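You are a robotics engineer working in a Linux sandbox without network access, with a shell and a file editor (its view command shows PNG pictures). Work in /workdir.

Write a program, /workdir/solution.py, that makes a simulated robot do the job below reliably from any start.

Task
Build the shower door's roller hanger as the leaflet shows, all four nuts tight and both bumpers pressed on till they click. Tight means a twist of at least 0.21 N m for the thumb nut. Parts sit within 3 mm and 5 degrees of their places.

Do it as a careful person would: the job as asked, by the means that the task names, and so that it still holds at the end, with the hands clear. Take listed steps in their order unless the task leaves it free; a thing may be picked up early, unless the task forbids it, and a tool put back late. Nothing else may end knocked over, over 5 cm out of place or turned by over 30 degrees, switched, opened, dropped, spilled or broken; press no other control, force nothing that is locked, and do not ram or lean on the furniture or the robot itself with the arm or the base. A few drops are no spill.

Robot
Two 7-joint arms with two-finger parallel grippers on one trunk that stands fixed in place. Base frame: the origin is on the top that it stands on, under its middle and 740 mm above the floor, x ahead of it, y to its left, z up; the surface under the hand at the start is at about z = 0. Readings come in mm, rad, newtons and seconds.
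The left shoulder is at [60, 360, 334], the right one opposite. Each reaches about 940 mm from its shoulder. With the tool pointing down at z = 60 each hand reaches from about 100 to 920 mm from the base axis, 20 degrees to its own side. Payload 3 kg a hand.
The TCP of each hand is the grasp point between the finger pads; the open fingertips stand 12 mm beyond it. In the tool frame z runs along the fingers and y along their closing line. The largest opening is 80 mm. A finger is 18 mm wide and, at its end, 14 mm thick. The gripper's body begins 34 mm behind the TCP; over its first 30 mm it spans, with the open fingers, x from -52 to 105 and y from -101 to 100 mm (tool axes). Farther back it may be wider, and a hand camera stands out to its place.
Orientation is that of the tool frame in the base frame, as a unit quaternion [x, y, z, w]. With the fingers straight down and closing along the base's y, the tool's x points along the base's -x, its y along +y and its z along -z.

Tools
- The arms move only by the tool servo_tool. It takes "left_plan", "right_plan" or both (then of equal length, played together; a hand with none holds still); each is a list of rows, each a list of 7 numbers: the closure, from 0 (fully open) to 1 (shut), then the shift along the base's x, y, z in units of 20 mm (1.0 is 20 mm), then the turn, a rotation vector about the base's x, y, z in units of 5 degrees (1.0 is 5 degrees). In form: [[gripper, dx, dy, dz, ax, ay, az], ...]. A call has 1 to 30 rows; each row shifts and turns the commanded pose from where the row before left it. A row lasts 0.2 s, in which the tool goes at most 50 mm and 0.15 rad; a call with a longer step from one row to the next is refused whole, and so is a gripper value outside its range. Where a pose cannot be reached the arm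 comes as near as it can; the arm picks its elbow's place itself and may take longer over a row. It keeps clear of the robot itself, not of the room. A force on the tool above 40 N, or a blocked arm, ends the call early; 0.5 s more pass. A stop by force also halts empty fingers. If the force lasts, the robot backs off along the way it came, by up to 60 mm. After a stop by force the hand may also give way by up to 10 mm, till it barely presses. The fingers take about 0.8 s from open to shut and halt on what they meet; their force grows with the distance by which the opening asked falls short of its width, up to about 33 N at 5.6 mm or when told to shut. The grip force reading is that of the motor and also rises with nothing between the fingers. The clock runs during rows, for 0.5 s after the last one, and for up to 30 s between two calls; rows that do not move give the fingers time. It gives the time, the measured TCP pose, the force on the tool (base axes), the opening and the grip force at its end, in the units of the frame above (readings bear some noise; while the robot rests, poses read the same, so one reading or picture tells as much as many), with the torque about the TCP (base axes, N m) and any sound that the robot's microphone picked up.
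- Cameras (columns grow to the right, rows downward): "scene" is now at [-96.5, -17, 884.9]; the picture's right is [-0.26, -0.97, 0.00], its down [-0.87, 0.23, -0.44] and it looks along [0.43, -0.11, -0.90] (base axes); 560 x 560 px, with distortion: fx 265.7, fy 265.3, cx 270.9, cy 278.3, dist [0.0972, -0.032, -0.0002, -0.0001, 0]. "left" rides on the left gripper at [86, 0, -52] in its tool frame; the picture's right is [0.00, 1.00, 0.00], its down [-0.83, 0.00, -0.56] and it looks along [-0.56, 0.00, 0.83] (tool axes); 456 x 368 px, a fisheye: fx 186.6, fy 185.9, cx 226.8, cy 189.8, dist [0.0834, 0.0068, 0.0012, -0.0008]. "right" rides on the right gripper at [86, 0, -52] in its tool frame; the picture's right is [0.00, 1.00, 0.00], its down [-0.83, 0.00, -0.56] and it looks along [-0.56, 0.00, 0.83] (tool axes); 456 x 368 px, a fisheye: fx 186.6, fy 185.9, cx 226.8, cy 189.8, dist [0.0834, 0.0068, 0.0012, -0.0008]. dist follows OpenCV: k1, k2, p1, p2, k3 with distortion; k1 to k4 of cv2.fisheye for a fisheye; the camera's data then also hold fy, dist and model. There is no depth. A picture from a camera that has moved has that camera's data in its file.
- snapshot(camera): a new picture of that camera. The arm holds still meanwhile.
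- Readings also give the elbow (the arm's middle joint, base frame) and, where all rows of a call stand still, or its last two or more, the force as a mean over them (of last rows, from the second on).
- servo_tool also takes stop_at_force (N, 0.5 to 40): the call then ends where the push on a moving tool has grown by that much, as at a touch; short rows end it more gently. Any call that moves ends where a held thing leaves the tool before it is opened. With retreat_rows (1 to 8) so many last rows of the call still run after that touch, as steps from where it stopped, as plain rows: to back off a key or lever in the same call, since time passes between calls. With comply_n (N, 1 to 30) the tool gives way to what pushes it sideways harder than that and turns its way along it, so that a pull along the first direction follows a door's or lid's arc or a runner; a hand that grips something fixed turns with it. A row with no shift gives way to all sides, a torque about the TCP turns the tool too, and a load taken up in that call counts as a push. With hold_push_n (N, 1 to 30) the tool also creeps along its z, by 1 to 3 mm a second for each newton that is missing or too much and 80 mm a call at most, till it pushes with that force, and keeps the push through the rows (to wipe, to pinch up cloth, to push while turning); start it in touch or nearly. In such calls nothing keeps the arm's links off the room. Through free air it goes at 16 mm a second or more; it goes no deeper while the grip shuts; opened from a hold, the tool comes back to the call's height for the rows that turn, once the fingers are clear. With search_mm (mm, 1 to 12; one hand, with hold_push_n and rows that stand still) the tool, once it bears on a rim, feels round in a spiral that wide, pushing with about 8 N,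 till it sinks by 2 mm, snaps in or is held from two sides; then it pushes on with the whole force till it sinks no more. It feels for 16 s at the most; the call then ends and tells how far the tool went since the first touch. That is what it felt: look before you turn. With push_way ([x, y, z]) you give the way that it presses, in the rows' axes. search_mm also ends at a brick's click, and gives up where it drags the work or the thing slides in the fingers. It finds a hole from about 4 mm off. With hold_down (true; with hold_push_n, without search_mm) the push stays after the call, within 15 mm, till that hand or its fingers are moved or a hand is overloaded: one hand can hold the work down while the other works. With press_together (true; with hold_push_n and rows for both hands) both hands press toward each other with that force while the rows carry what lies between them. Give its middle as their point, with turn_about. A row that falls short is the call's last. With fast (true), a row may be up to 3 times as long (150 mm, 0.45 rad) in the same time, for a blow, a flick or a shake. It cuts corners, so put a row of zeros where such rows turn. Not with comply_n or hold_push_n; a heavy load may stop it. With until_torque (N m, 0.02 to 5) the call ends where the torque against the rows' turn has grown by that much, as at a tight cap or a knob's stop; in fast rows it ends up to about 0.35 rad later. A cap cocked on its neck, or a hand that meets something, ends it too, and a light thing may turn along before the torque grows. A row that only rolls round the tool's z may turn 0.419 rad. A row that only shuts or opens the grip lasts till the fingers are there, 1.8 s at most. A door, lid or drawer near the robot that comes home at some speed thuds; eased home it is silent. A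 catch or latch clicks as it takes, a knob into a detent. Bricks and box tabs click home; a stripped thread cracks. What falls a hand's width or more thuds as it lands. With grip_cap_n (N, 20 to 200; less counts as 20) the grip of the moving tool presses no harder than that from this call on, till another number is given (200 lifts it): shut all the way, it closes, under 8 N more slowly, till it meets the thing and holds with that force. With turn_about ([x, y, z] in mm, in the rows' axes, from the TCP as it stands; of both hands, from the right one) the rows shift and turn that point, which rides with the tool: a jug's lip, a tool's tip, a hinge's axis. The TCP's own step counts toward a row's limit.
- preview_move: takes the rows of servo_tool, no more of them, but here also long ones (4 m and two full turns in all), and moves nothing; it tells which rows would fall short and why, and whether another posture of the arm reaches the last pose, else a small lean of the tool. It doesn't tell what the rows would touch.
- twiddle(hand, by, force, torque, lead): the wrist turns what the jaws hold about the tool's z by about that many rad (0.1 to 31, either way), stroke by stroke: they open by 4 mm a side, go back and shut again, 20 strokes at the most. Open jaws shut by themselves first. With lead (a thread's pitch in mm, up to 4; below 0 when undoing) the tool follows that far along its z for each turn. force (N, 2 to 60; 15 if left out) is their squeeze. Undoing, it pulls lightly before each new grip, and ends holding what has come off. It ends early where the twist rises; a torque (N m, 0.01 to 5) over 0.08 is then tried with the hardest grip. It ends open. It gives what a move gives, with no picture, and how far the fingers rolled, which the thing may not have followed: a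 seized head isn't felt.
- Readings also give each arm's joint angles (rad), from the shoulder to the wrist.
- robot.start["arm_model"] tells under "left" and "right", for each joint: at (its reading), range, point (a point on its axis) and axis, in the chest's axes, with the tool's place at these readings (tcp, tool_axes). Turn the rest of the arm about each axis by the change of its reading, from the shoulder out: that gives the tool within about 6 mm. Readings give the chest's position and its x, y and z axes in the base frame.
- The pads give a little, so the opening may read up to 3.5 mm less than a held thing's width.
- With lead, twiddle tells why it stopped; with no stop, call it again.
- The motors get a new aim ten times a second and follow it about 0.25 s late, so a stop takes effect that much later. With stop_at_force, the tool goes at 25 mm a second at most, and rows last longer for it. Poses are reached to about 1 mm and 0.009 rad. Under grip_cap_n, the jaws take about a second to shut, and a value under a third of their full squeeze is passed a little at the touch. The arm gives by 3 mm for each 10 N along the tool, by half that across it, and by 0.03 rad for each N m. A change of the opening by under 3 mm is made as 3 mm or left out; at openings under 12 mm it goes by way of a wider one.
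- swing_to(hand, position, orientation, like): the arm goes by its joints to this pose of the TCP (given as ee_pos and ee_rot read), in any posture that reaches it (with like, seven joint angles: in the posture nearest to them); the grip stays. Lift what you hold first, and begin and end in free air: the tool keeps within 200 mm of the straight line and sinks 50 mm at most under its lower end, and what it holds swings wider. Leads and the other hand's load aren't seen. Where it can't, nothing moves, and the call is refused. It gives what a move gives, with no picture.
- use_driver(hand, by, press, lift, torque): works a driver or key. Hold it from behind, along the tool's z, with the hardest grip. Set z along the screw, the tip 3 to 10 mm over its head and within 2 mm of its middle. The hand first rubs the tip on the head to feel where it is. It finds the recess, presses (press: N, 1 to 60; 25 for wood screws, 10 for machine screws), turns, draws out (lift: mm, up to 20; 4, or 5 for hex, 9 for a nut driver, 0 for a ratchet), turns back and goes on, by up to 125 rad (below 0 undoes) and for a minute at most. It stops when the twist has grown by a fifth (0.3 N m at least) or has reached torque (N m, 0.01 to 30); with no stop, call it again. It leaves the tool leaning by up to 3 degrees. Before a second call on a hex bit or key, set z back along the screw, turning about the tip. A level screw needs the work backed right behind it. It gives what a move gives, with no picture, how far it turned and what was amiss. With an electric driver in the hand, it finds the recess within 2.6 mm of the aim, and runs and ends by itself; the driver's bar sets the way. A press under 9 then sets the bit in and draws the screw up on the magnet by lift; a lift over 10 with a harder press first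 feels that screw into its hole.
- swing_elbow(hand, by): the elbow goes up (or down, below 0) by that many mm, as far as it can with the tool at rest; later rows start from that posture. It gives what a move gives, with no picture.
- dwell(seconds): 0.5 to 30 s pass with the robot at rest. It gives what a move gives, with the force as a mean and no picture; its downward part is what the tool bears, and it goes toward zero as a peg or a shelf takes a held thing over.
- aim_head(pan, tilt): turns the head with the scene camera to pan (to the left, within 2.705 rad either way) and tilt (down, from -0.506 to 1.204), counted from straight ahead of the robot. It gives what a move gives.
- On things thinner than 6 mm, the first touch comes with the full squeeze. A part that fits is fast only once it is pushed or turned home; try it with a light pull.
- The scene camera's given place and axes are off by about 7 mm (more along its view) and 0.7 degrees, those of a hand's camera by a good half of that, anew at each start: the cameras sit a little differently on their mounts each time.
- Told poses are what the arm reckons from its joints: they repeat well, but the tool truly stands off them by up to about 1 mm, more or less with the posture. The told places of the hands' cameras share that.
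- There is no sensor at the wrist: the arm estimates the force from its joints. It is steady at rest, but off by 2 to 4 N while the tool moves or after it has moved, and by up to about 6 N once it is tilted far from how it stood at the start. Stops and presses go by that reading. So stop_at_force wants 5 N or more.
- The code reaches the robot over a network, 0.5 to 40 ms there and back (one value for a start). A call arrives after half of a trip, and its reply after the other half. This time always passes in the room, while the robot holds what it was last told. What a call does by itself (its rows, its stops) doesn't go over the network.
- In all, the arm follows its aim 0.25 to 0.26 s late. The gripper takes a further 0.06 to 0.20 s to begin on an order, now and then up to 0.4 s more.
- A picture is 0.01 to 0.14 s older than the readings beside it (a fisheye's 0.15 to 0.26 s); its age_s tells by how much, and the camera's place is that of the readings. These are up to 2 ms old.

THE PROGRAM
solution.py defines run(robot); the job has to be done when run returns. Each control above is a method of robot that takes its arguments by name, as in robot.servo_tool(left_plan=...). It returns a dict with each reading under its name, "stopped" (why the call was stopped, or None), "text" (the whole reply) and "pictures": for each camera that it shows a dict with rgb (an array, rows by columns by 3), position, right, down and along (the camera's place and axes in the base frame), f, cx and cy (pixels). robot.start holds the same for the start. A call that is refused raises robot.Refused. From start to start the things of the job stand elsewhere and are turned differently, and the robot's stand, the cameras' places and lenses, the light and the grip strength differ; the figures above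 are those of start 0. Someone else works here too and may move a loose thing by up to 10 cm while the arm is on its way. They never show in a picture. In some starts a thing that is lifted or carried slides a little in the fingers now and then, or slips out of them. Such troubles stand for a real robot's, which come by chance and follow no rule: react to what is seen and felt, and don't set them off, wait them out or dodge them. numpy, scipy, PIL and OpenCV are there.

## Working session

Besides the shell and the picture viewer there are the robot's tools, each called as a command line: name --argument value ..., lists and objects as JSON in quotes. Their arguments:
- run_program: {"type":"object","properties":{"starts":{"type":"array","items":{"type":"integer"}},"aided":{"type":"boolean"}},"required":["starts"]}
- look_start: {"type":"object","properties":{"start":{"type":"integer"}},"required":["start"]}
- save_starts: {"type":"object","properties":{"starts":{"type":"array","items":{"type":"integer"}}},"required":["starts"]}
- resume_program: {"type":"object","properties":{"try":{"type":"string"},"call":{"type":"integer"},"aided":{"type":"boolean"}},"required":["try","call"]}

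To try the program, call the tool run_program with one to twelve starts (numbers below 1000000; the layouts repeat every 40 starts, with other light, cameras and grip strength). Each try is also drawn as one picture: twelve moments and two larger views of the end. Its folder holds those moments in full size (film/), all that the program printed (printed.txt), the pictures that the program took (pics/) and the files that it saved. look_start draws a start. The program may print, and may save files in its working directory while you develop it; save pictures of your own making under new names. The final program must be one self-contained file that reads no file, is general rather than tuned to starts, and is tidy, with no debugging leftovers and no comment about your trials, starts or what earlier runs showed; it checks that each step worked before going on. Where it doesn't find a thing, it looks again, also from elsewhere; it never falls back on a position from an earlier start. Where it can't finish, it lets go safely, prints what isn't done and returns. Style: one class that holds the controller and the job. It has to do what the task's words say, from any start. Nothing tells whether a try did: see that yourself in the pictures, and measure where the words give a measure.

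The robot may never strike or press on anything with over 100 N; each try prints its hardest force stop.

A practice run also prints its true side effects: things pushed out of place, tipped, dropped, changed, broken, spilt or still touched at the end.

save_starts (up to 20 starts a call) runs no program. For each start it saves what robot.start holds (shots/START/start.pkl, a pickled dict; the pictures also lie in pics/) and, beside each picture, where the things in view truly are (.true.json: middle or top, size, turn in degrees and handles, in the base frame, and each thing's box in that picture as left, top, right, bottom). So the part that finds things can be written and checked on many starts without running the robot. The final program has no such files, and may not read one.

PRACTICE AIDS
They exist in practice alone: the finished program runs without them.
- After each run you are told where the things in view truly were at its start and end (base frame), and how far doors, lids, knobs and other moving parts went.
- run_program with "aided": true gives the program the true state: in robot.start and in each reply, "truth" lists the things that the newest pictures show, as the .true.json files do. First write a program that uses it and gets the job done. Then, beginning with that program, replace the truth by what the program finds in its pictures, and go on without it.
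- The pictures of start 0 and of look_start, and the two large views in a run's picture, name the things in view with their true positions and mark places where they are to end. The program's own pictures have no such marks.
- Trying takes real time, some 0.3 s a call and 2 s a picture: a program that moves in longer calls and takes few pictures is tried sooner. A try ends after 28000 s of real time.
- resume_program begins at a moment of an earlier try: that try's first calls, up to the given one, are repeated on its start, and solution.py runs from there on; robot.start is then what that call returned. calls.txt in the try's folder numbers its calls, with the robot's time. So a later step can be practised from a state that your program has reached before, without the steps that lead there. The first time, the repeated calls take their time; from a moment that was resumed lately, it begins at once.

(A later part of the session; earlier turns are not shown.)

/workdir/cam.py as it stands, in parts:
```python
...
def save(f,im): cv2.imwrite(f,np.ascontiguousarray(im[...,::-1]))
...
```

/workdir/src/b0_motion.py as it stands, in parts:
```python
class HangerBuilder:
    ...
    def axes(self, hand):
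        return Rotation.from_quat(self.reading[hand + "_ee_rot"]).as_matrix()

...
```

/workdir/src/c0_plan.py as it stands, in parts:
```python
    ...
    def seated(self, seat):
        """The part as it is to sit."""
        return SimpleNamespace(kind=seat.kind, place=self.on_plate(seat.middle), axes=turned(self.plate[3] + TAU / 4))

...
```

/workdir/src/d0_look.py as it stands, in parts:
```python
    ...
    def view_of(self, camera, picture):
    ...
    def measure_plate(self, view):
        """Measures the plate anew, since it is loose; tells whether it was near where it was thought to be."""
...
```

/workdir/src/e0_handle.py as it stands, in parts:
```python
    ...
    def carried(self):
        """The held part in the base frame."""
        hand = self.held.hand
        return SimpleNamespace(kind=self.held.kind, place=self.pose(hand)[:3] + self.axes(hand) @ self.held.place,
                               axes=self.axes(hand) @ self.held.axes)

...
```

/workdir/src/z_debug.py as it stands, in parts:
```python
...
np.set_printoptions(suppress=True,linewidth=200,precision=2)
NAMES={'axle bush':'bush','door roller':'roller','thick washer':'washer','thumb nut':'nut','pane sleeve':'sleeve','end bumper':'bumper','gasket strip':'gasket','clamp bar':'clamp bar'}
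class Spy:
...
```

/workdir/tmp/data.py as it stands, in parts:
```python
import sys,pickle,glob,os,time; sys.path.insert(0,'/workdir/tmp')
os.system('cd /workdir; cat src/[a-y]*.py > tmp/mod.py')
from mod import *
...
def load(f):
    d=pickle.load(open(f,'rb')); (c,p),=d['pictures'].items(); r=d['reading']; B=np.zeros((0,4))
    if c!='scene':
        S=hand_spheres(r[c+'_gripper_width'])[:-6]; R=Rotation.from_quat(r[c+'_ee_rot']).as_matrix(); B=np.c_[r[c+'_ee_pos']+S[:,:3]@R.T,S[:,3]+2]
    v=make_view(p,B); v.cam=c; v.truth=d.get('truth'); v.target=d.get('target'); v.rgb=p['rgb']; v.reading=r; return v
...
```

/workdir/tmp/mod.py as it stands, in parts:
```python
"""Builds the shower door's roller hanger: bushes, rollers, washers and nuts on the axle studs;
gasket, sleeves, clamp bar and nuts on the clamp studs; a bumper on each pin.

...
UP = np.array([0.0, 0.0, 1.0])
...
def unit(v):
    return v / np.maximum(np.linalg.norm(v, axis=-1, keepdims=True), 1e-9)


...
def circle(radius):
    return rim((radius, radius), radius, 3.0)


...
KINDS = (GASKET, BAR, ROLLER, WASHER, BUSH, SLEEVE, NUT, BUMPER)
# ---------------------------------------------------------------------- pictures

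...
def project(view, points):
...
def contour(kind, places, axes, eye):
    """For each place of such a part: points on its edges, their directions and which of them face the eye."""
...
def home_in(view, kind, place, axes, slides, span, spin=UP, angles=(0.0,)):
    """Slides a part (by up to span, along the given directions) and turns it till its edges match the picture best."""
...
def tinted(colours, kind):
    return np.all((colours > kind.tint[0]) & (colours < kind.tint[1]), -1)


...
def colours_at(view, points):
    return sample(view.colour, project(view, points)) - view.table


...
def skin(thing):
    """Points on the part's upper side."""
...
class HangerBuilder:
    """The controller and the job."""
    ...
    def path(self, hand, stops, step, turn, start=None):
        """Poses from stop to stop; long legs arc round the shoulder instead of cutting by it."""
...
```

```bash
cd /workdir; cut -c1-230 runs/018_start7/log.txt | grep -v "^left_\|^right_\|^chest\|^head"
```

```text
start tool -39.3 nut (22.0, 40.0) plate [] Tz None [0.12, 0.09, -0.02] F [-0.2, -0.9, -1.9] w 27.2 23.6 None
   multi [-0.02, -0.02, -0.02, -0.02, -0.02, -0.02, -0.01, -0.01] -0.018
back tool 140.7 nut (22.0, 40.0) plate [] Tz None [0.01, -0.04, -0.19] F [0.8, 0.6, -1.1] w 36.2 0.1 None
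t: 428.3
fingers rolled: 1.501
strokes: 2
twiddle tool 55.0 nut (-64.0, 40.0) plate [] Tz -0.31 [0.03, -0.13, -0.32] F [-1.1, 1.7, -1.6] w 42.2 0.1 None
t: 437.1
fingers rolled: 1.501
strokes: 2
twiddle tool -31.0 nut (-150.0, 40.0) plate [] Tz -0.01 [-0.05, 0.06, -0.01] F [0.8, 0.3, -2.1] w 42.2 0.0 None
back tool 58.7 nut (-150.0, 40.0) plate [] Tz None [0.07, 0.0, -0.22] F [0.2, -0.3, -1.1] w 36.2 0.1 None
grip tool 58.7 nut (-150.0, 40.0) plate [] Tz None [0.11, -0.01, -0.25] F [0.9, -1.0, -1.0] w 27.2 24.3 None
fast tool -21.4 nut (130.0, 39.0) plate [] Tz -0.04 [0.07, -0.12, -0.04] F [1.4, -0.4, -1.6] w 27.2 23.9 None
slow tool -26.2 nut (126.0, 39.0) plate [] Tz -0.05 [-0.07, -0.01, -0.07] F [2.8, -1.5, -0.5] w 27.2 23.7 None
slow tool -31.6 nut (120.0, 39.0) plate [] Tz -0.04 [-0.16, -0.13, -0.06] F [2.5, -0.9, -1.7] w 27.2 23.8 None
slow tool -36.3 nut (116.0, 39.0) plate [] Tz 0.13 [0.03, -0.11, 0.11] F [1.3, -2.9, -0.6] w 27.2 24.4 None
slow tool -41.2 nut (111.0, 39.0) plate [] Tz 0.04 [-0.03, -0.15, 0.03] F [-1.1, -3.4, 0.0] w 27.2 24.4 None
slow tool -46.2 nut (106.0, 39.0) plate [] Tz -0.25 [0.1, -0.13, -0.25] F [-0.3, -4.2, -1.1] w 27.2 24.0 None
slow tool -51.2 nut (101.0, 39.0) plate [] Tz -0.02 [0.08, 0.0, -0.03] F [0.4, -2.6, -1.7] w 27.2 24.2 None
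slow tool -56.2 nut (96.0, 39.0) plate [] Tz -0.1 [0.16, 0.13, -0.11] F [2.2, -4.2, -2.4] w 27.2 24.1 None
slow tool -61.5 nut (91.0, 39.0) plate [] Tz 0.03 [0.18, -0.02, 0.02] F [-0.9, -4.5, 0.5] w 27.2 23.9 None
slow tool -66.4 nut (86.0, 39.0) plate [] Tz 0.05 [0.04, 0.11, 0.01] F [-0.4, -3.4, 1.4] w 27.2 24.2 None
slow tool -71.3 nut (81.0, 39.0) plate [] Tz -0.12 [0.02, 0.08, -0.11] F [0.2, -1.9, -0.8] w 27.2 24.0 None
slow tool -76.2 nut (76.0, 39.0) plate [] Tz -0.02 [0.01, 0.03, -0.01] F [-1.6, -5.1, 1.4] w 27.2 24.3 None
slow tool -81.4 nut (71.0, 39.0) plate [] Tz -0.15 [-0.32, 0.08, -0.17] F [1.0, -1.6, 0.4] w 27.2 24.0 None
slow tool -86.2 nut (66.0, 39.0) plate [] Tz -0.15 [-0.08, 0.08, -0.21] F [0.9, -1.7, -1.7] w 27.2 23.8 None
slow tool -91.0 nut (62.0, 39.0) plate [] Tz -0.23 [-0.02, 0.02, -0.21] F [-2.0, -4.2, -1.0] w 27.2 23.7 None
slow tool -95.9 nut (57.0, 39.0) plate [] Tz -0.07 [0.16, 0.11, -0.07] F [-0.1, 0.0, 0.7] w 27.2 23.8 None
slow tool -99.7 nut (54.0, 39.0) plate [] Tz -0.08 [0.1, 0.25, -0.1] F [-0.3, 0.2, -1.7] w 27.2 24.1 None
slow tool -99.7 nut (54.0, 39.0) plate [] Tz -0.13 [0.1, 0.12, -0.14] F [-1.0, -0.4, 0.1] w 27.2 24.1 None
slow tool -99.7 nut (54.0, 39.0) plate [] Tz -0.19 [0.11, 0.39, -0.18] F [1.9, 1.4, -1.9] w 27.2 23.7 None
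slow tool -99.7 nut (54.0, 39.0) plate [] Tz -0.15 [0.09, 0.3, -0.12] F [0.1, 0.4, -1.9] w 27.2 23.9 None
slow tool -99.7 nut (54.0, 39.0) plate [] Tz -0.15 [0.12, 0.15, -0.15] F [-0.4, -0.5, -0.2] w 27.2 23.8 None
slow tool -99.7 nut (54.0, 39.0) plate [] Tz -0.18 [0.12, 0.39, -0.17] F [2.1, 1.3, -1.9] w 27.2 24.3 None
slow tool -99.7 nut (54.0, 39.0) plate [] Tz -0.14 [0.09, 0.14, -0.13] F [-1.0, -0.7, -0.1] w 27.2 23.8 None
slow tool -99.7 nut (54.0, 39.0) plate [] Tz -0.15 [0.12, 0.23, -0.17] F [1.0, 0.1, -1.3] w 27.2 24.0 None
slow tool -99.7 nut (54.0, 39.0) plate [] Tz -0.18 [0.1, 0.4, -0.17] F [2.0, 1.1, -2.0] w 27.2 24.6 None
slow tool -99.7 nut (54.0, 39.0) plate [] Tz -0.13 [0.1, 0.15, -0.14] F [-1.0, -0.9, -0.1] w 27.2 24.0 None
slow tool -99.7 nut (54.0, 39.0) plate [] Tz -0.15 [0.13, 0.27, -0.18] F [1.0, -0.1, -1.4] w 27.2 23.5 None
slow tool -99.7 nut (54.0, 39.0) plate [] Tz -0.18 [0.12, 0.41, -0.18] F [1.9, 1.0, -2.0] w 27.2 23.5 None
slow tool -99.7 nut (54.0, 39.0) plate [] Tz -0.15 [0.09, 0.31, -0.12] F [0.1, 0.1, -1.6] w 27.2 24.3 None
slow tool -99.7 nut (54.0, 39.0) plate [] Tz -0.14 [0.11, 0.17, -0.15] F [-0.9, -1.0, 0.4] w 27.2 24.1 None
slow tool -99.7 nut (55.0, 39.0) plate [] Tz -0.17 [0.13, 0.3, -0.19] F [1.7, 0.2, -2.0] w 27.2 24.0 None
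slow tool -99.7 nut (55.0, 39.0) plate [] Tz -0.16 [0.1, 0.19, -0.12] F [-0.8, -0.6, -0.5] w 27.2 24.0 None
slow tool -99.7 nut (55.0, 39.0) plate [] Tz -0.15 [0.13, 0.18, -0.17] F [0.1, -0.7, -0.5] w 27.2 24.1 None
slow tool -99.7 nut (55.0, 39.0) plate [] Tz -0.17 [0.11, 0.4, -0.16] F [1.8, 0.7, -2.1] w 27.2 24.2 None
slow tool -99.7 nut (55.0, 39.0) plate [] Tz -0.13 [0.1, 0.14, -0.15] F [-1.0, -1.0, 0.3] w 27.2 23.8 None
open tool -99.7 nut (55.0, 39.0) plate [] Tz None [0.24, 0.03, -0.16] F [-0.3, 0.0, -2.1] w 36.2 0.1 None
   multi [-0.16, -0.16, -0.16, -0.16, -0.16, -0.16, -0.16, -0.16] -0.16
back tool 35.4 nut (55.0, 39.0) plate [] Tz None [0.0, -0.1, -0.17] F [-0.2, 0.4, -1.6] w 36.2 0.1 None
0.21 t: 555.2
fingers rolled: 0.192
strokes: 2
stopped: the twist at the wrist rose to the torque asked for
twiddle tool 21.6 nut (36.0, 39.0) plate [] Tz -0.02 [0.15, -0.06, -0.03] F [-2.1, -0.6, -1.3] w 41.6 0.1 the twist at the wrist rose to the torque asked for
0.24 t: 568.5
fingers rolled: 0.035
strokes: 2
stopped: the twist at the wrist rose to the torque asked for
twiddle tool 19.5 nut (35.0, 39.0) plate [] Tz -0.1 [-0.01, 0.11, -0.09] F [0.7, 0.7, 0.8] w 41.6 0.1 the twist at the wrist rose to the torque asked for
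0.27 t: 581.7
fingers rolled: 0.017
strokes: 2
stopped: the twist at the wrist rose to the torque asked for
twiddle tool 18.5 nut (35.0, 39.0) plate [] Tz -0.13 [-0.2, 0.1, -0.14] F [-0.3, 2.0, -0.6] w 41.6 0.2 the twist at the wrist rose to the torque asked for
0.3 t: 590.8
fingers rolled: 0.995
strokes: 1
twiddle tool -38.8 nut (34.0, 39.0) plate [] Tz -0.16 [0.03, 0.1, -0.16] F [1.6, -0.2, -0.6] w 41.6 0.1 None
0.35 t: 606.4
fingers rolled: 0.995
strokes: 2
twiddle tool -34.9 nut (34.0, 39.0) plate [] Tz -0.24 [-0.1, -0.05, -0.24] F [0.1, 0.7, -2.5] w 42.0 0.0 None
fast slip tool -35.1 nut (33.0, 39.0) plate [] Tz -0.12 [0.11, -0.27, -0.16] F [-0.3, -0.5, 0.0] w 27.2 24.1 None
```

```bash
cd /workdir; cat > tmp/views.py <<'E'
import sys,pickle,glob,os,time; sys.path.insert(0,'/workdir/tmp')
os.system('cd /workdir; cat src/[a-y]*.py > tmp/mod.py')
from mod import *
np.set_printoptions(suppress=True,linewidth=170,precision=2)
NAMES={'axle bush':'bush','door roller':'roller','thick washer':'washer','thumb nut':'nut','pane sleeve':'sleeve','end bumper':'bumper','gasket strip':'gasket','clamp bar':'clamp bar'}
KIND={k.name:k for k in KINDS}
def state(f):
    """builder in the state of this saved view, and the view"""
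    d=pickle.load(open(f,'rb')); (c,p),=d['pictures'].items(); n=int(f.split('start')[-1].split('/')[0])%40
    b=HangerBuilder(SimpleNamespace(start=pickle.load(open(f'/workdir/shots/{n}/start.pkl','rb'))))
    b.reading.update(d['reading']); b.camera_error[c]=d['err']; b.table_colour[c]=d['table']; b.plate=d['plate']; b.leaflet=d['leaflet']
    un=lambda t:None if t is None else SimpleNamespace(**{**t,'kind':KIND[t['kind']]})
    b.held=un(d['held']); b.things=[un(t) for t in d['things']]; b.done=SEATS[:d['done']]; b.astray=set(d['astray']); b.stands=d.get('stands',[])
    v=b.view_of(c,p); v.rgb=p['rgb']; v.truth=d['truth']; v.t=d['reading']['t']; v.who=d['who']
    return b,v
def crop(v,centre,things=(),half=60,scale=3,text=''):
    u=project(v,np.array(centre,float)); im=np.ascontiguousarray(v.rgb)
    M=np.array([[scale,0,scale*(half-u[0])],[0,scale,scale*(half-u[1])]]); im=cv2.warpAffine(im,M,(2*half*scale,)*2,flags=cv2.INTER_CUBIC)
    for t,col in zip(things,[(255,0,0),(0,255,0),(0,128,255),(255,255,0)]*9):
        P,_,F=contour(t.kind,t.place[None],t.axes,v.place)
        for p in project(v,P[0][F[0]]): cv2.circle(im,tuple(int(round(x)) for x in M@np.r_[p,1]),1,col,-1)
    cv2.putText(im,text,(3,14),0,0.45,(255,255,0),1); return im
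def sheet(ims,out,cols=5):
    from PIL import Image
    ims=list(ims)+[0*ims[0]]*(-len(ims)%cols); Image.fromarray(np.vstack([np.hstack(ims[i:i+cols]) for i in range(0,len(ims),cols)])).save(out)
E
cat > tmp/t1.py <<'E'
from views import *
ims=[]
for f in sorted(glob.glob('/workdir/runs/01[56]_*/v*_mount.pkl')):
    b,v=state(f); seat=SEATS[len(b.done)]; ok=b.measure_plate(v); g=b.seated(seat)
    t=home_in(v,seat.kind,g.place,g.axes,LEVEL,6)
    away=unit((g.place-v.place)*[1,1,0]); side=np.cross(UP,away)
    u=home_in(v,seat.kind,g.place,g.axes,np.array([UP,side]),8)
    print(f[14:30],seat.name[:14].ljust(14),ok,'%.2f'%t.score,(t.place-g.place)@np.c_[away,side],'| %.2f'%u.score,(u.place-g.place)@np.c_[UP,side],'tint %.2f'%tinted(colours_at(v,skin(t)),seat.kind).mean())
    if '016_start0' in f: ims.append(crop(v,g.place,[g],half=45,text=seat.name))
sheet(ims,'/workdir/tmp/o.png',4)
E
cd tmp; python3 t1.py
```

```text
015_start0/v016_ left bush (axl True 0.40 [-0.25  0.27] | 0.41 [0.61 0.33] tint 0.69
015_start0/v020_ right bush (ax True 0.40 [0.13 0.36] | 0.40 [0.33 0.43] tint 0.62
015_start1/v027_ left bush (axl True 0.36 [ 0.07 -0.  ] | 0.36 [0.14 0.  ] tint 0.69
016_start0/v016_ left bush (axl True 0.39 [-0.22  0.13] | 0.39 [-0.24  0.1 ] tint 0.69
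016_start0/v020_ right bush (ax True 0.42 [0.29 0.03] | 0.42 [0.65 0.07] tint 0.56
016_start0/v024_ left roller (a True 0.61 [-0.14 -0.26] | 0.61 [ 0.07 -0.32] tint 1.00
016_start0/v028_ right roller ( True 0.58 [-0.78 -0.2 ] | 0.53 [-0.94 -0.25] tint 1.00
016_start0/v032_ left washer (a True 0.49 [ 0.67 -0.01] | 0.46 [ 0.88 -0.09] tint 0.80
016_start0/v036_ right washer ( True 0.49 [0.84 0.53] | 0.46 [0.58 0.23] tint 0.80
016_start0/v040_ left nut (axle True 0.42 [0.22 0.39] | 0.42 [0.12 0.31] tint 1.00
016_start0/v048_ right nut (axl True 0.41 [0.62 0.2 ] | 0.40 [0.49 0.03] tint 1.00
016_start0/v052_ gasket (clamp  True 0.54 [-0.71  0.68] | 0.56 [1.52 0.43] tint 1.00
016_start0/v056_ left sleeve (c True 0.50 [2.56 0.29] | 0.47 [3.6  0.33] tint 0.62
016_start0/v060_ right sleeve ( True 0.47 [ 2.15 -0.8 ] | 0.45 [ 0.58 -0.82] tint 0.69
016_start0/v064_ clamp bar (cla True 0.57 [0.45 0.7 ] | 0.59 [1.23 0.77] tint 1.00
016_start0/v072_ left nut (clam True 0.34 [ 1.05 -0.08] | 0.33 [ 1.16 -0.17] tint 1.00
016_start0/v080_ right nut (cla True 0.39 [-0.47  0.98] | 0.39 [-0.63  0.77] tint 1.00
016_start2/v028_ left bush (axl True 0.40 [-0.05  0.5 ] | 0.40 [0.74 0.47] tint 0.69
016_start3/v016_ left bush (axl True 0.47 [-0.24  0.16] | 0.47 [-0.34  0.1 ] tint 0.75
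016_start3/v020_ right bush (ax True 0.42 [ 0.1  -0.16] | 0.42 [ 0.06 -0.16] tint 0.62
016_start3/v027_ left roller (a True 0.50 [-0.06  0.6 ] | 0.52 [0.84 0.47] tint 1.00
016_start7/v019_ left bush (axl True 0.45 [ 0.24 -0.18] | 0.45 [ 0.4  -0.24] tint 0.69
016_start7/v026_ right bush (ax True 0.43 [ 0.85 -0.02] | 0.44 [ 1.74 -0.06] tint 0.75
016_start7/v030_ left roller (a True 0.55 [0.29 0.23] | 0.59 [0.88 0.29] tint 1.00
016_start7/v034_ right roller ( True 0.59 [-0.56 -0.25] | 0.55 [-0.5  -0.17] tint 1.00
016_start7/v038_ left washer (a True 0.52 [0.18 0.23] | 0.52 [0.13 0.31] tint 0.85
016_start7/v042_ right washer ( True 0.52 [ 0.57 -0.07] | 0.51 [ 0.47 -0.06] tint 0.85
```

View /workdir/tmp/o.png

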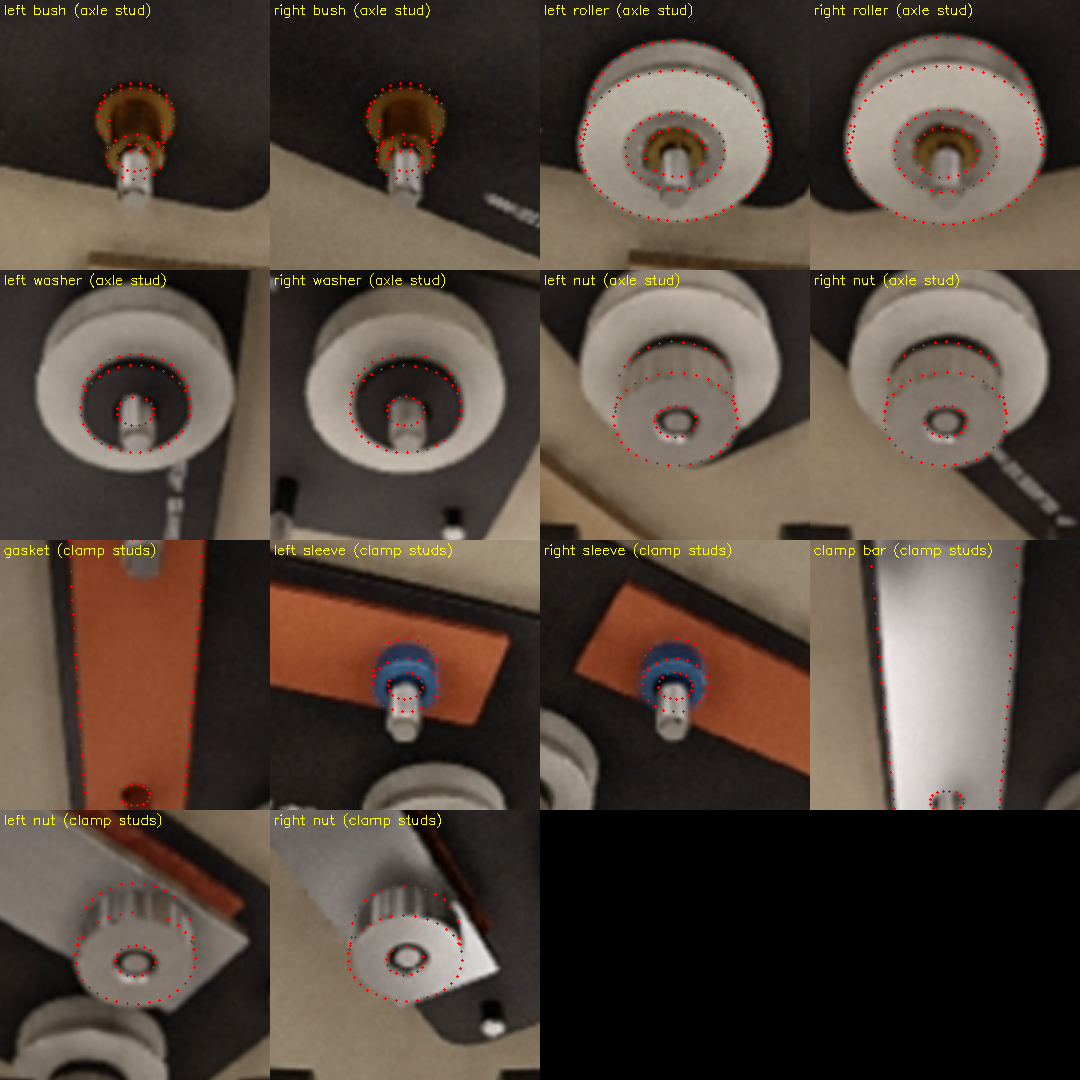

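```bash
cd /workdir/tmp; cat > t1.py <<'E'
from views import *
ims=[]
for f in sorted(glob.glob('/workdir/runs/01[56]_*/v*_hover.pkl')):
    b,v=state(f); seat=SEATS[len(b.done)]; ok=b.measure_plate(v); g=b.seated(seat)
    away=unit((g.place-v.place)*[1,1,0]); side=np.cross(UP,away)
    t=home_in(v,seat.kind,g.place,g.axes,LEVEL,2)
    on_end=seat.stud_top-(seat.middle[2]-seat.kind.height/2)
    u=home_in(v,seat.kind,g.place+UP*on_end/2,g.axes,np.array([UP,side*0.1]),on_end/2)
    c=b.carried(); A=b.axes(b.held.hand)
    h=home_in(v,c.kind,c.place,c.axes,A.T[[0,1]],6)
    T=min([t for t in v.truth if NAMES.get(t['name'])==c.kind.name],key=lambda t:np.linalg.norm(t['centre']-c.place))
    print(f[14:30],seat.name[:14].ljust(14),ok,'%.2f'%t.score,'tint %.2f'%tinted(colours_at(v,skin(t)),seat.kind).mean(),'| %.2f'%u.score,(u.place-g.place)[2].round(1),'tint %.2f'%tinted(colours_at(v,skin(u)),seat.kind).mean(),'| held %.2f'%h.score,(h.place-c.place)@A,(T['centre']-c.place)@A)
    if '016_start0' in f: ims.append(crop(v,c.place,[h],half=67,scale=2,text=seat.name))
sheet(ims,'/workdir/tmp/o.png',4)
E
python3 t1.py
```

```text
015_start0/v015_ left bush (axl True 0.16 tint 0.00 | 0.17 2.3 tint 0.00 | held 0.41 [-0.38  0.46 -0.  ] [ 1.26 -0.47 -0.6 ]
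015_start0/v019_ right bush (ax True 0.00 tint 0.00 | 0.12 30.7 tint 0.06 | held 0.42 [-0.64 -0.18 -0.  ] [ 0.54 -0.34  0.3 ]
015_start0/v023_ left roller (a True 0.09 tint 0.33 | 0.13 31.1 tint 0.61 | held 0.44 [-0.42  0.42 -0.  ] [ 0.07  0.27 -0.2 ]
015_start0/v025_ left roller (a True 0.08 tint 0.33 | 0.13 31.0 tint 0.50 | held 0.43 [-0.69  0.42 -0.  ] [ 1.19 -0.27 -0.2 ]
015_start0/v027_ left roller (a True 0.09 tint 0.28 | 0.13 32.0 tint 0.58 | held 0.45 [-0.38  0.35  0.  ] [0.05 0.02 0.4 ]
015_start0/v029_ left roller (a True 0.08 tint 0.28 | 0.12 31.2 tint 0.47 | held 0.44 [-0.82  0.22 -0.  ] [ 0.27 -0.32 -0.6 ]
015_start0/v031_ left roller (a True 0.07 tint 0.25 | 0.12 30.9 tint 0.53 | held 0.43 [-0.37  0.23 -0.  ] [ 0.74 -0.59  0.31]
015_start0/v033_ left roller (a True 0.08 tint 0.28 | 0.13 31.5 tint 0.47 | held 0.43 [-0.39  0.21  0.  ] [0.77 0.08 0.1 ]
015_start0/v035_ left roller (a True 0.07 tint 0.33 | 0.13 31.7 tint 0.47 | held 0.45 [-0.   0.3 -0. ] [ 0.88 -0.58 -0.3 ]
015_start0/v037_ left roller (a True 0.07 tint 0.33 | 0.14 31.2 tint 0.58 | held 0.44 [-0.38  0.42  0.  ] [ 0.16 -0.52 -0.3 ]
015_start0/v039_ left roller (a True 0.10 tint 0.33 | 0.12 31.3 tint 0.58 | held 0.43 [-0.7   0.57  0.  ] [ 0.37 -0.1  -0.4 ]
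015_start0/v041_ left roller (a True 0.07 tint 0.33 | 0.12 31.3 tint 0.61 | held 0.44 [-0.87  0.45  0.  ] [-0.16 -0.07  0.2 ]
015_start0/v043_ left roller (a True 0.06 tint 0.31 | 0.13 30.7 tint 0.50 | held 0.43 [-0.33  0.12 -0.  ] [ 0.36 -0.17  0.2 ]
015_start0/v045_ left roller (a True 0.10 tint 0.28 | 0.13 31.8 tint 0.44 | held 0.45 [-0.5   0.35  0.  ] [ 0.68  0.31 -0.3 ]
015_start0/v047_ left roller (a True 0.11 tint 0.33 | 0.13 31.4 tint 0.67 | held 0.45 [-0.3  0.3  0. ] [ 0.49  0.12 -0.1 ]
015_start0/v049_ left roller (a True 0.10 tint 0.33 | 0.13 32.1 tint 0.50 | held 0.44 [0.05 0.23 0.  ] [ 0.64 -0.41  0.  ]
015_start0/v051_ left roller (a True 0.08 tint 0.28 | 0.13 31.4 tint 0.50 | held 0.44 [-0.57 -0.   -0.  ] [ 0.34 -0.29  0.5 ]
015_start0/v053_ left roller (a True 0.08 tint 0.33 | 0.12 32.0 tint 0.64 | held 0.45 [-0.38  0.   -0.  ] [-0.35 -0.26 -0.2 ]
015_start0/v055_ left roller (a True 0.07 tint 0.28 | 0.13 31.3 tint 0.44 | held 0.44 [-0.22  0.3   0.  ] [ 0.66 -0.29  0.4 ]
015_start0/v057_ left roller (a True 0.08 tint 0.28 | 0.13 32.4 tint 0.47 | held 0.46 [-0.21  0.57  0.  ] [-0.11  0.44  0.3 ]
015_start1/v026_ left bush (axl True 0.01 tint 0.00 | 0.09 29.1 tint 0.19 | held 0.40 [-0.76  0.24 -0.  ] [ 0.75  0.5  -0.2 ]
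016_start0/v015_ left bush (axl True 0.17 tint 0.00 | 0.17 2.9 tint 0.00 | held 0.38 [-0.12  0.36 -0.  ] [0.76 0.03 0.3 ]
016_start0/v019_ right bush (ax True 0.20 tint 0.00 | 0.20 2.5 tint 0.00 | held 0.39 [-0.34  0.12  0.  ] [ 0.6 -0.   0. ]
016_start0/v023_ left roller (a True 0.09 tint 0.08 | 0.09 1.1 tint 0.08 | held 0.45 [-0.87  0.42  0.  ] [ 0.07 -0.12  0.4 ]
016_start0/v027_ right roller ( True 0.08 tint 0.00 | 0.07 1.4 tint 0.00 | held 0.46 [-0.17  0.07  0.  ] [ 0.65 -0.27 -0.2 ]
016_start0/v031_ left washer (a True 0.23 tint 0.00 | 0.23 0.4 tint 0.00 | held 0.35 [-0.73  0.07 -0.  ] [ 0.51 -0.05 -0.3 ]
016_start0/v035_ right washer ( True 0.28 tint 0.00 | 0.23 8.8 tint 0.00 | held 0.40 [-2.09  0.67  0.  ] [ 1.25  0.49 -0.1 ]
016_start0/v039_ left nut (axle True 0.19 tint 0.60 | 0.18 -1.8 tint 0.55 | held 0.50 [-0.24  0.24 -0.  ] [ 1.31 -0.73 -0.5 ]
016_start0/v047_ right nut (axl True 0.20 tint 0.65 | 0.21 -1.8 tint 0.65 | held 0.62 [-0.65  0.6  -0.  ] [ 1.28 -0.25  0.31]
016_start0/v051_ gasket (clamp  True 0.02 tint 0.82 | 0.03 19.8 tint 0.96 | held 0.61 [-0.07  0.36 -0.  ] [ 0.96 -0.08  0.  ]
016_start0/v055_ left sleeve (c True 0.20 tint 0.00 | 0.20 4.6 tint 0.00 | held 0.37 [ 0.23  0.88 -0.  ] [ 0.63 -0.33  0.19]
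016_start0/v059_ right sleeve ( True 0.17 tint 0.00 | 0.18 4.7 tint 0.00 | held 0.49 [-0.59 -0.07  0.  ] [0.14 0.02 0.  ]
016_start0/v063_ clamp bar (cla True 0.09 tint 0.82 | -0.04 -1.2 tint 0.89 | held 0.53 [-0.72  0.12  0.  ] [ 0.87  0.21 -0.1 ]
016_start0/v071_ left nut (clam True 0.12 tint 1.00 | 0.07 1.7 tint 1.00 | held 0.59 [-1.65 -0.05 -0.  ] [ 1.53 -0.06 -0.3 ]
016_start0/v079_ right nut (cla True 0.10 tint 0.65 | 0.08 0.8 tint 0.70 | held 0.47 [-0.77  0.23  0.  ] [ 0.21 -0.15 -0.3 ]
016_start0/v089_ left bumper    True 0.09 tint 0.56 | 0.10 6.9 tint 0.44 | held 0.23 [-0.54  0.71  0.  ] [ 0.77 -0.23  0.1 ]
016_start0/v090_ left bumper    False 0.09 tint 0.00 | 0.15 12.2 tint 0.00 | held 0.40 [-0.88  0.54  0.  ] [ 0.97  0.53 -0.3 ]
016_start2/v027_ left bush (axl True 0.10 tint 0.00 | 0.13 28.2 tint 0.25 | held 0.42 [-1.39  1.15 -0.  ] [ 1.03 -0.27 -0.4 ]
016_start3/v015_ left bush (axl True 0.06 tint 0.00 | 0.05 3.3 tint 0.00 | held 0.38 [-0.57  0.04 -0.  ] [-0.11  0.1  -0.1 ]
016_start3/v019_ right bush (ax True 0.02 tint 0.00 | 0.07 30.3 tint 0.12 | held 0.40 [-0.48 -0.7   0.  ] [-0.88 -0.24 -0.1 ]
016_start3/v026_ left roller (a True 0.10 tint 0.00 | 0.11 2.6 tint 0.00 | held 0.36 [-0.28  0.17 -0.  ] [ 1.28 -0.08 -0.1 ]
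016_start7/v018_ left bush (axl True 0.06 tint 0.00 | 0.05 2.5 tint 0.00 | held 0.40 [-0.   -0.05  0.  ] [ 0.19 -0.74  0.5 ]
016_start7/v025_ right bush (ax True 0.23 tint 0.00 | 0.20 5.6 tint 0.00 | held 0.39 [-1.16 -0.2  -0.  ] [ 0.29 -0.19 -0.6 ]
016_start7/v029_ left roller (a True 0.07 tint 0.03 | 0.08 9.3 tint 0.22 | held 0.43 [-0.39 -0.    0.  ] [ 0.27  0.4  -0.2 ]
016_start7/v033_ right roller ( True 0.02 tint 0.08 | 0.10 28.8 tint 0.17 | held 0.50 [ 0.3   0.33 -0.  ] [-0.24  0.03  0.5 ]
016_start7/v037_ left washer (a True 0.25 tint 0.00 | 0.25 -0.5 tint 0.00 | held 0.47 [-0.65  0.05 -0.  ] [ 0.12 -0.3  -0.19]
016_start7/v041_ right washer ( True 0.22 tint 0.05 | 0.22 -1.3 tint 0.05 | held 0.38 [-2.72  0.54 -0.  ] [-1.45  0.21  0.  ]
016_start7/v045_ left nut (axle True 0.20 tint 0.50 | 0.17 -1.3 tint 0.55 | held 0.49 [0.46 0.53 0.  ] [ 0.75  0.98 -0.2 ]
016_start7/v049_ left nut (axle True 0.41 tint 1.00 | 0.41 0.1 tint 1.00 | held 0.53 [-0.82  0.17 -0.  ] [ 0.51  0.92 -0.1 ]
016_start7/v050_ left nut (axle True 0.38 tint 1.00 | 0.38 0.0 tint 1.00 | held 0.52 [-0.65  0.05 -0.  ] [ 0.2   0.53 -0.3 ]
016_start7/v051_ left nut (axle True 0.38 tint 1.00 | 0.37 0.2 tint 1.00 | held 0.57 [-1.01  0.41 -0.  ] [ 0.67  0.31 -1.1 ]
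016_start7/v052_ left nut (axle True 0.40 tint 1.00 | 0.40 0.1 tint 1.00 | held 0.58 [-2.24  0.18  0.  ] [ 0.35  0.65 -1.6 ]
016_start7/v053_ left nut (axle True 0.39 tint 1.00 | 0.39 0.1 tint 1.00 | held 0.57 [-2.49  0.31 -0.  ] [ 0.81  0.16 -2.5 ]
```

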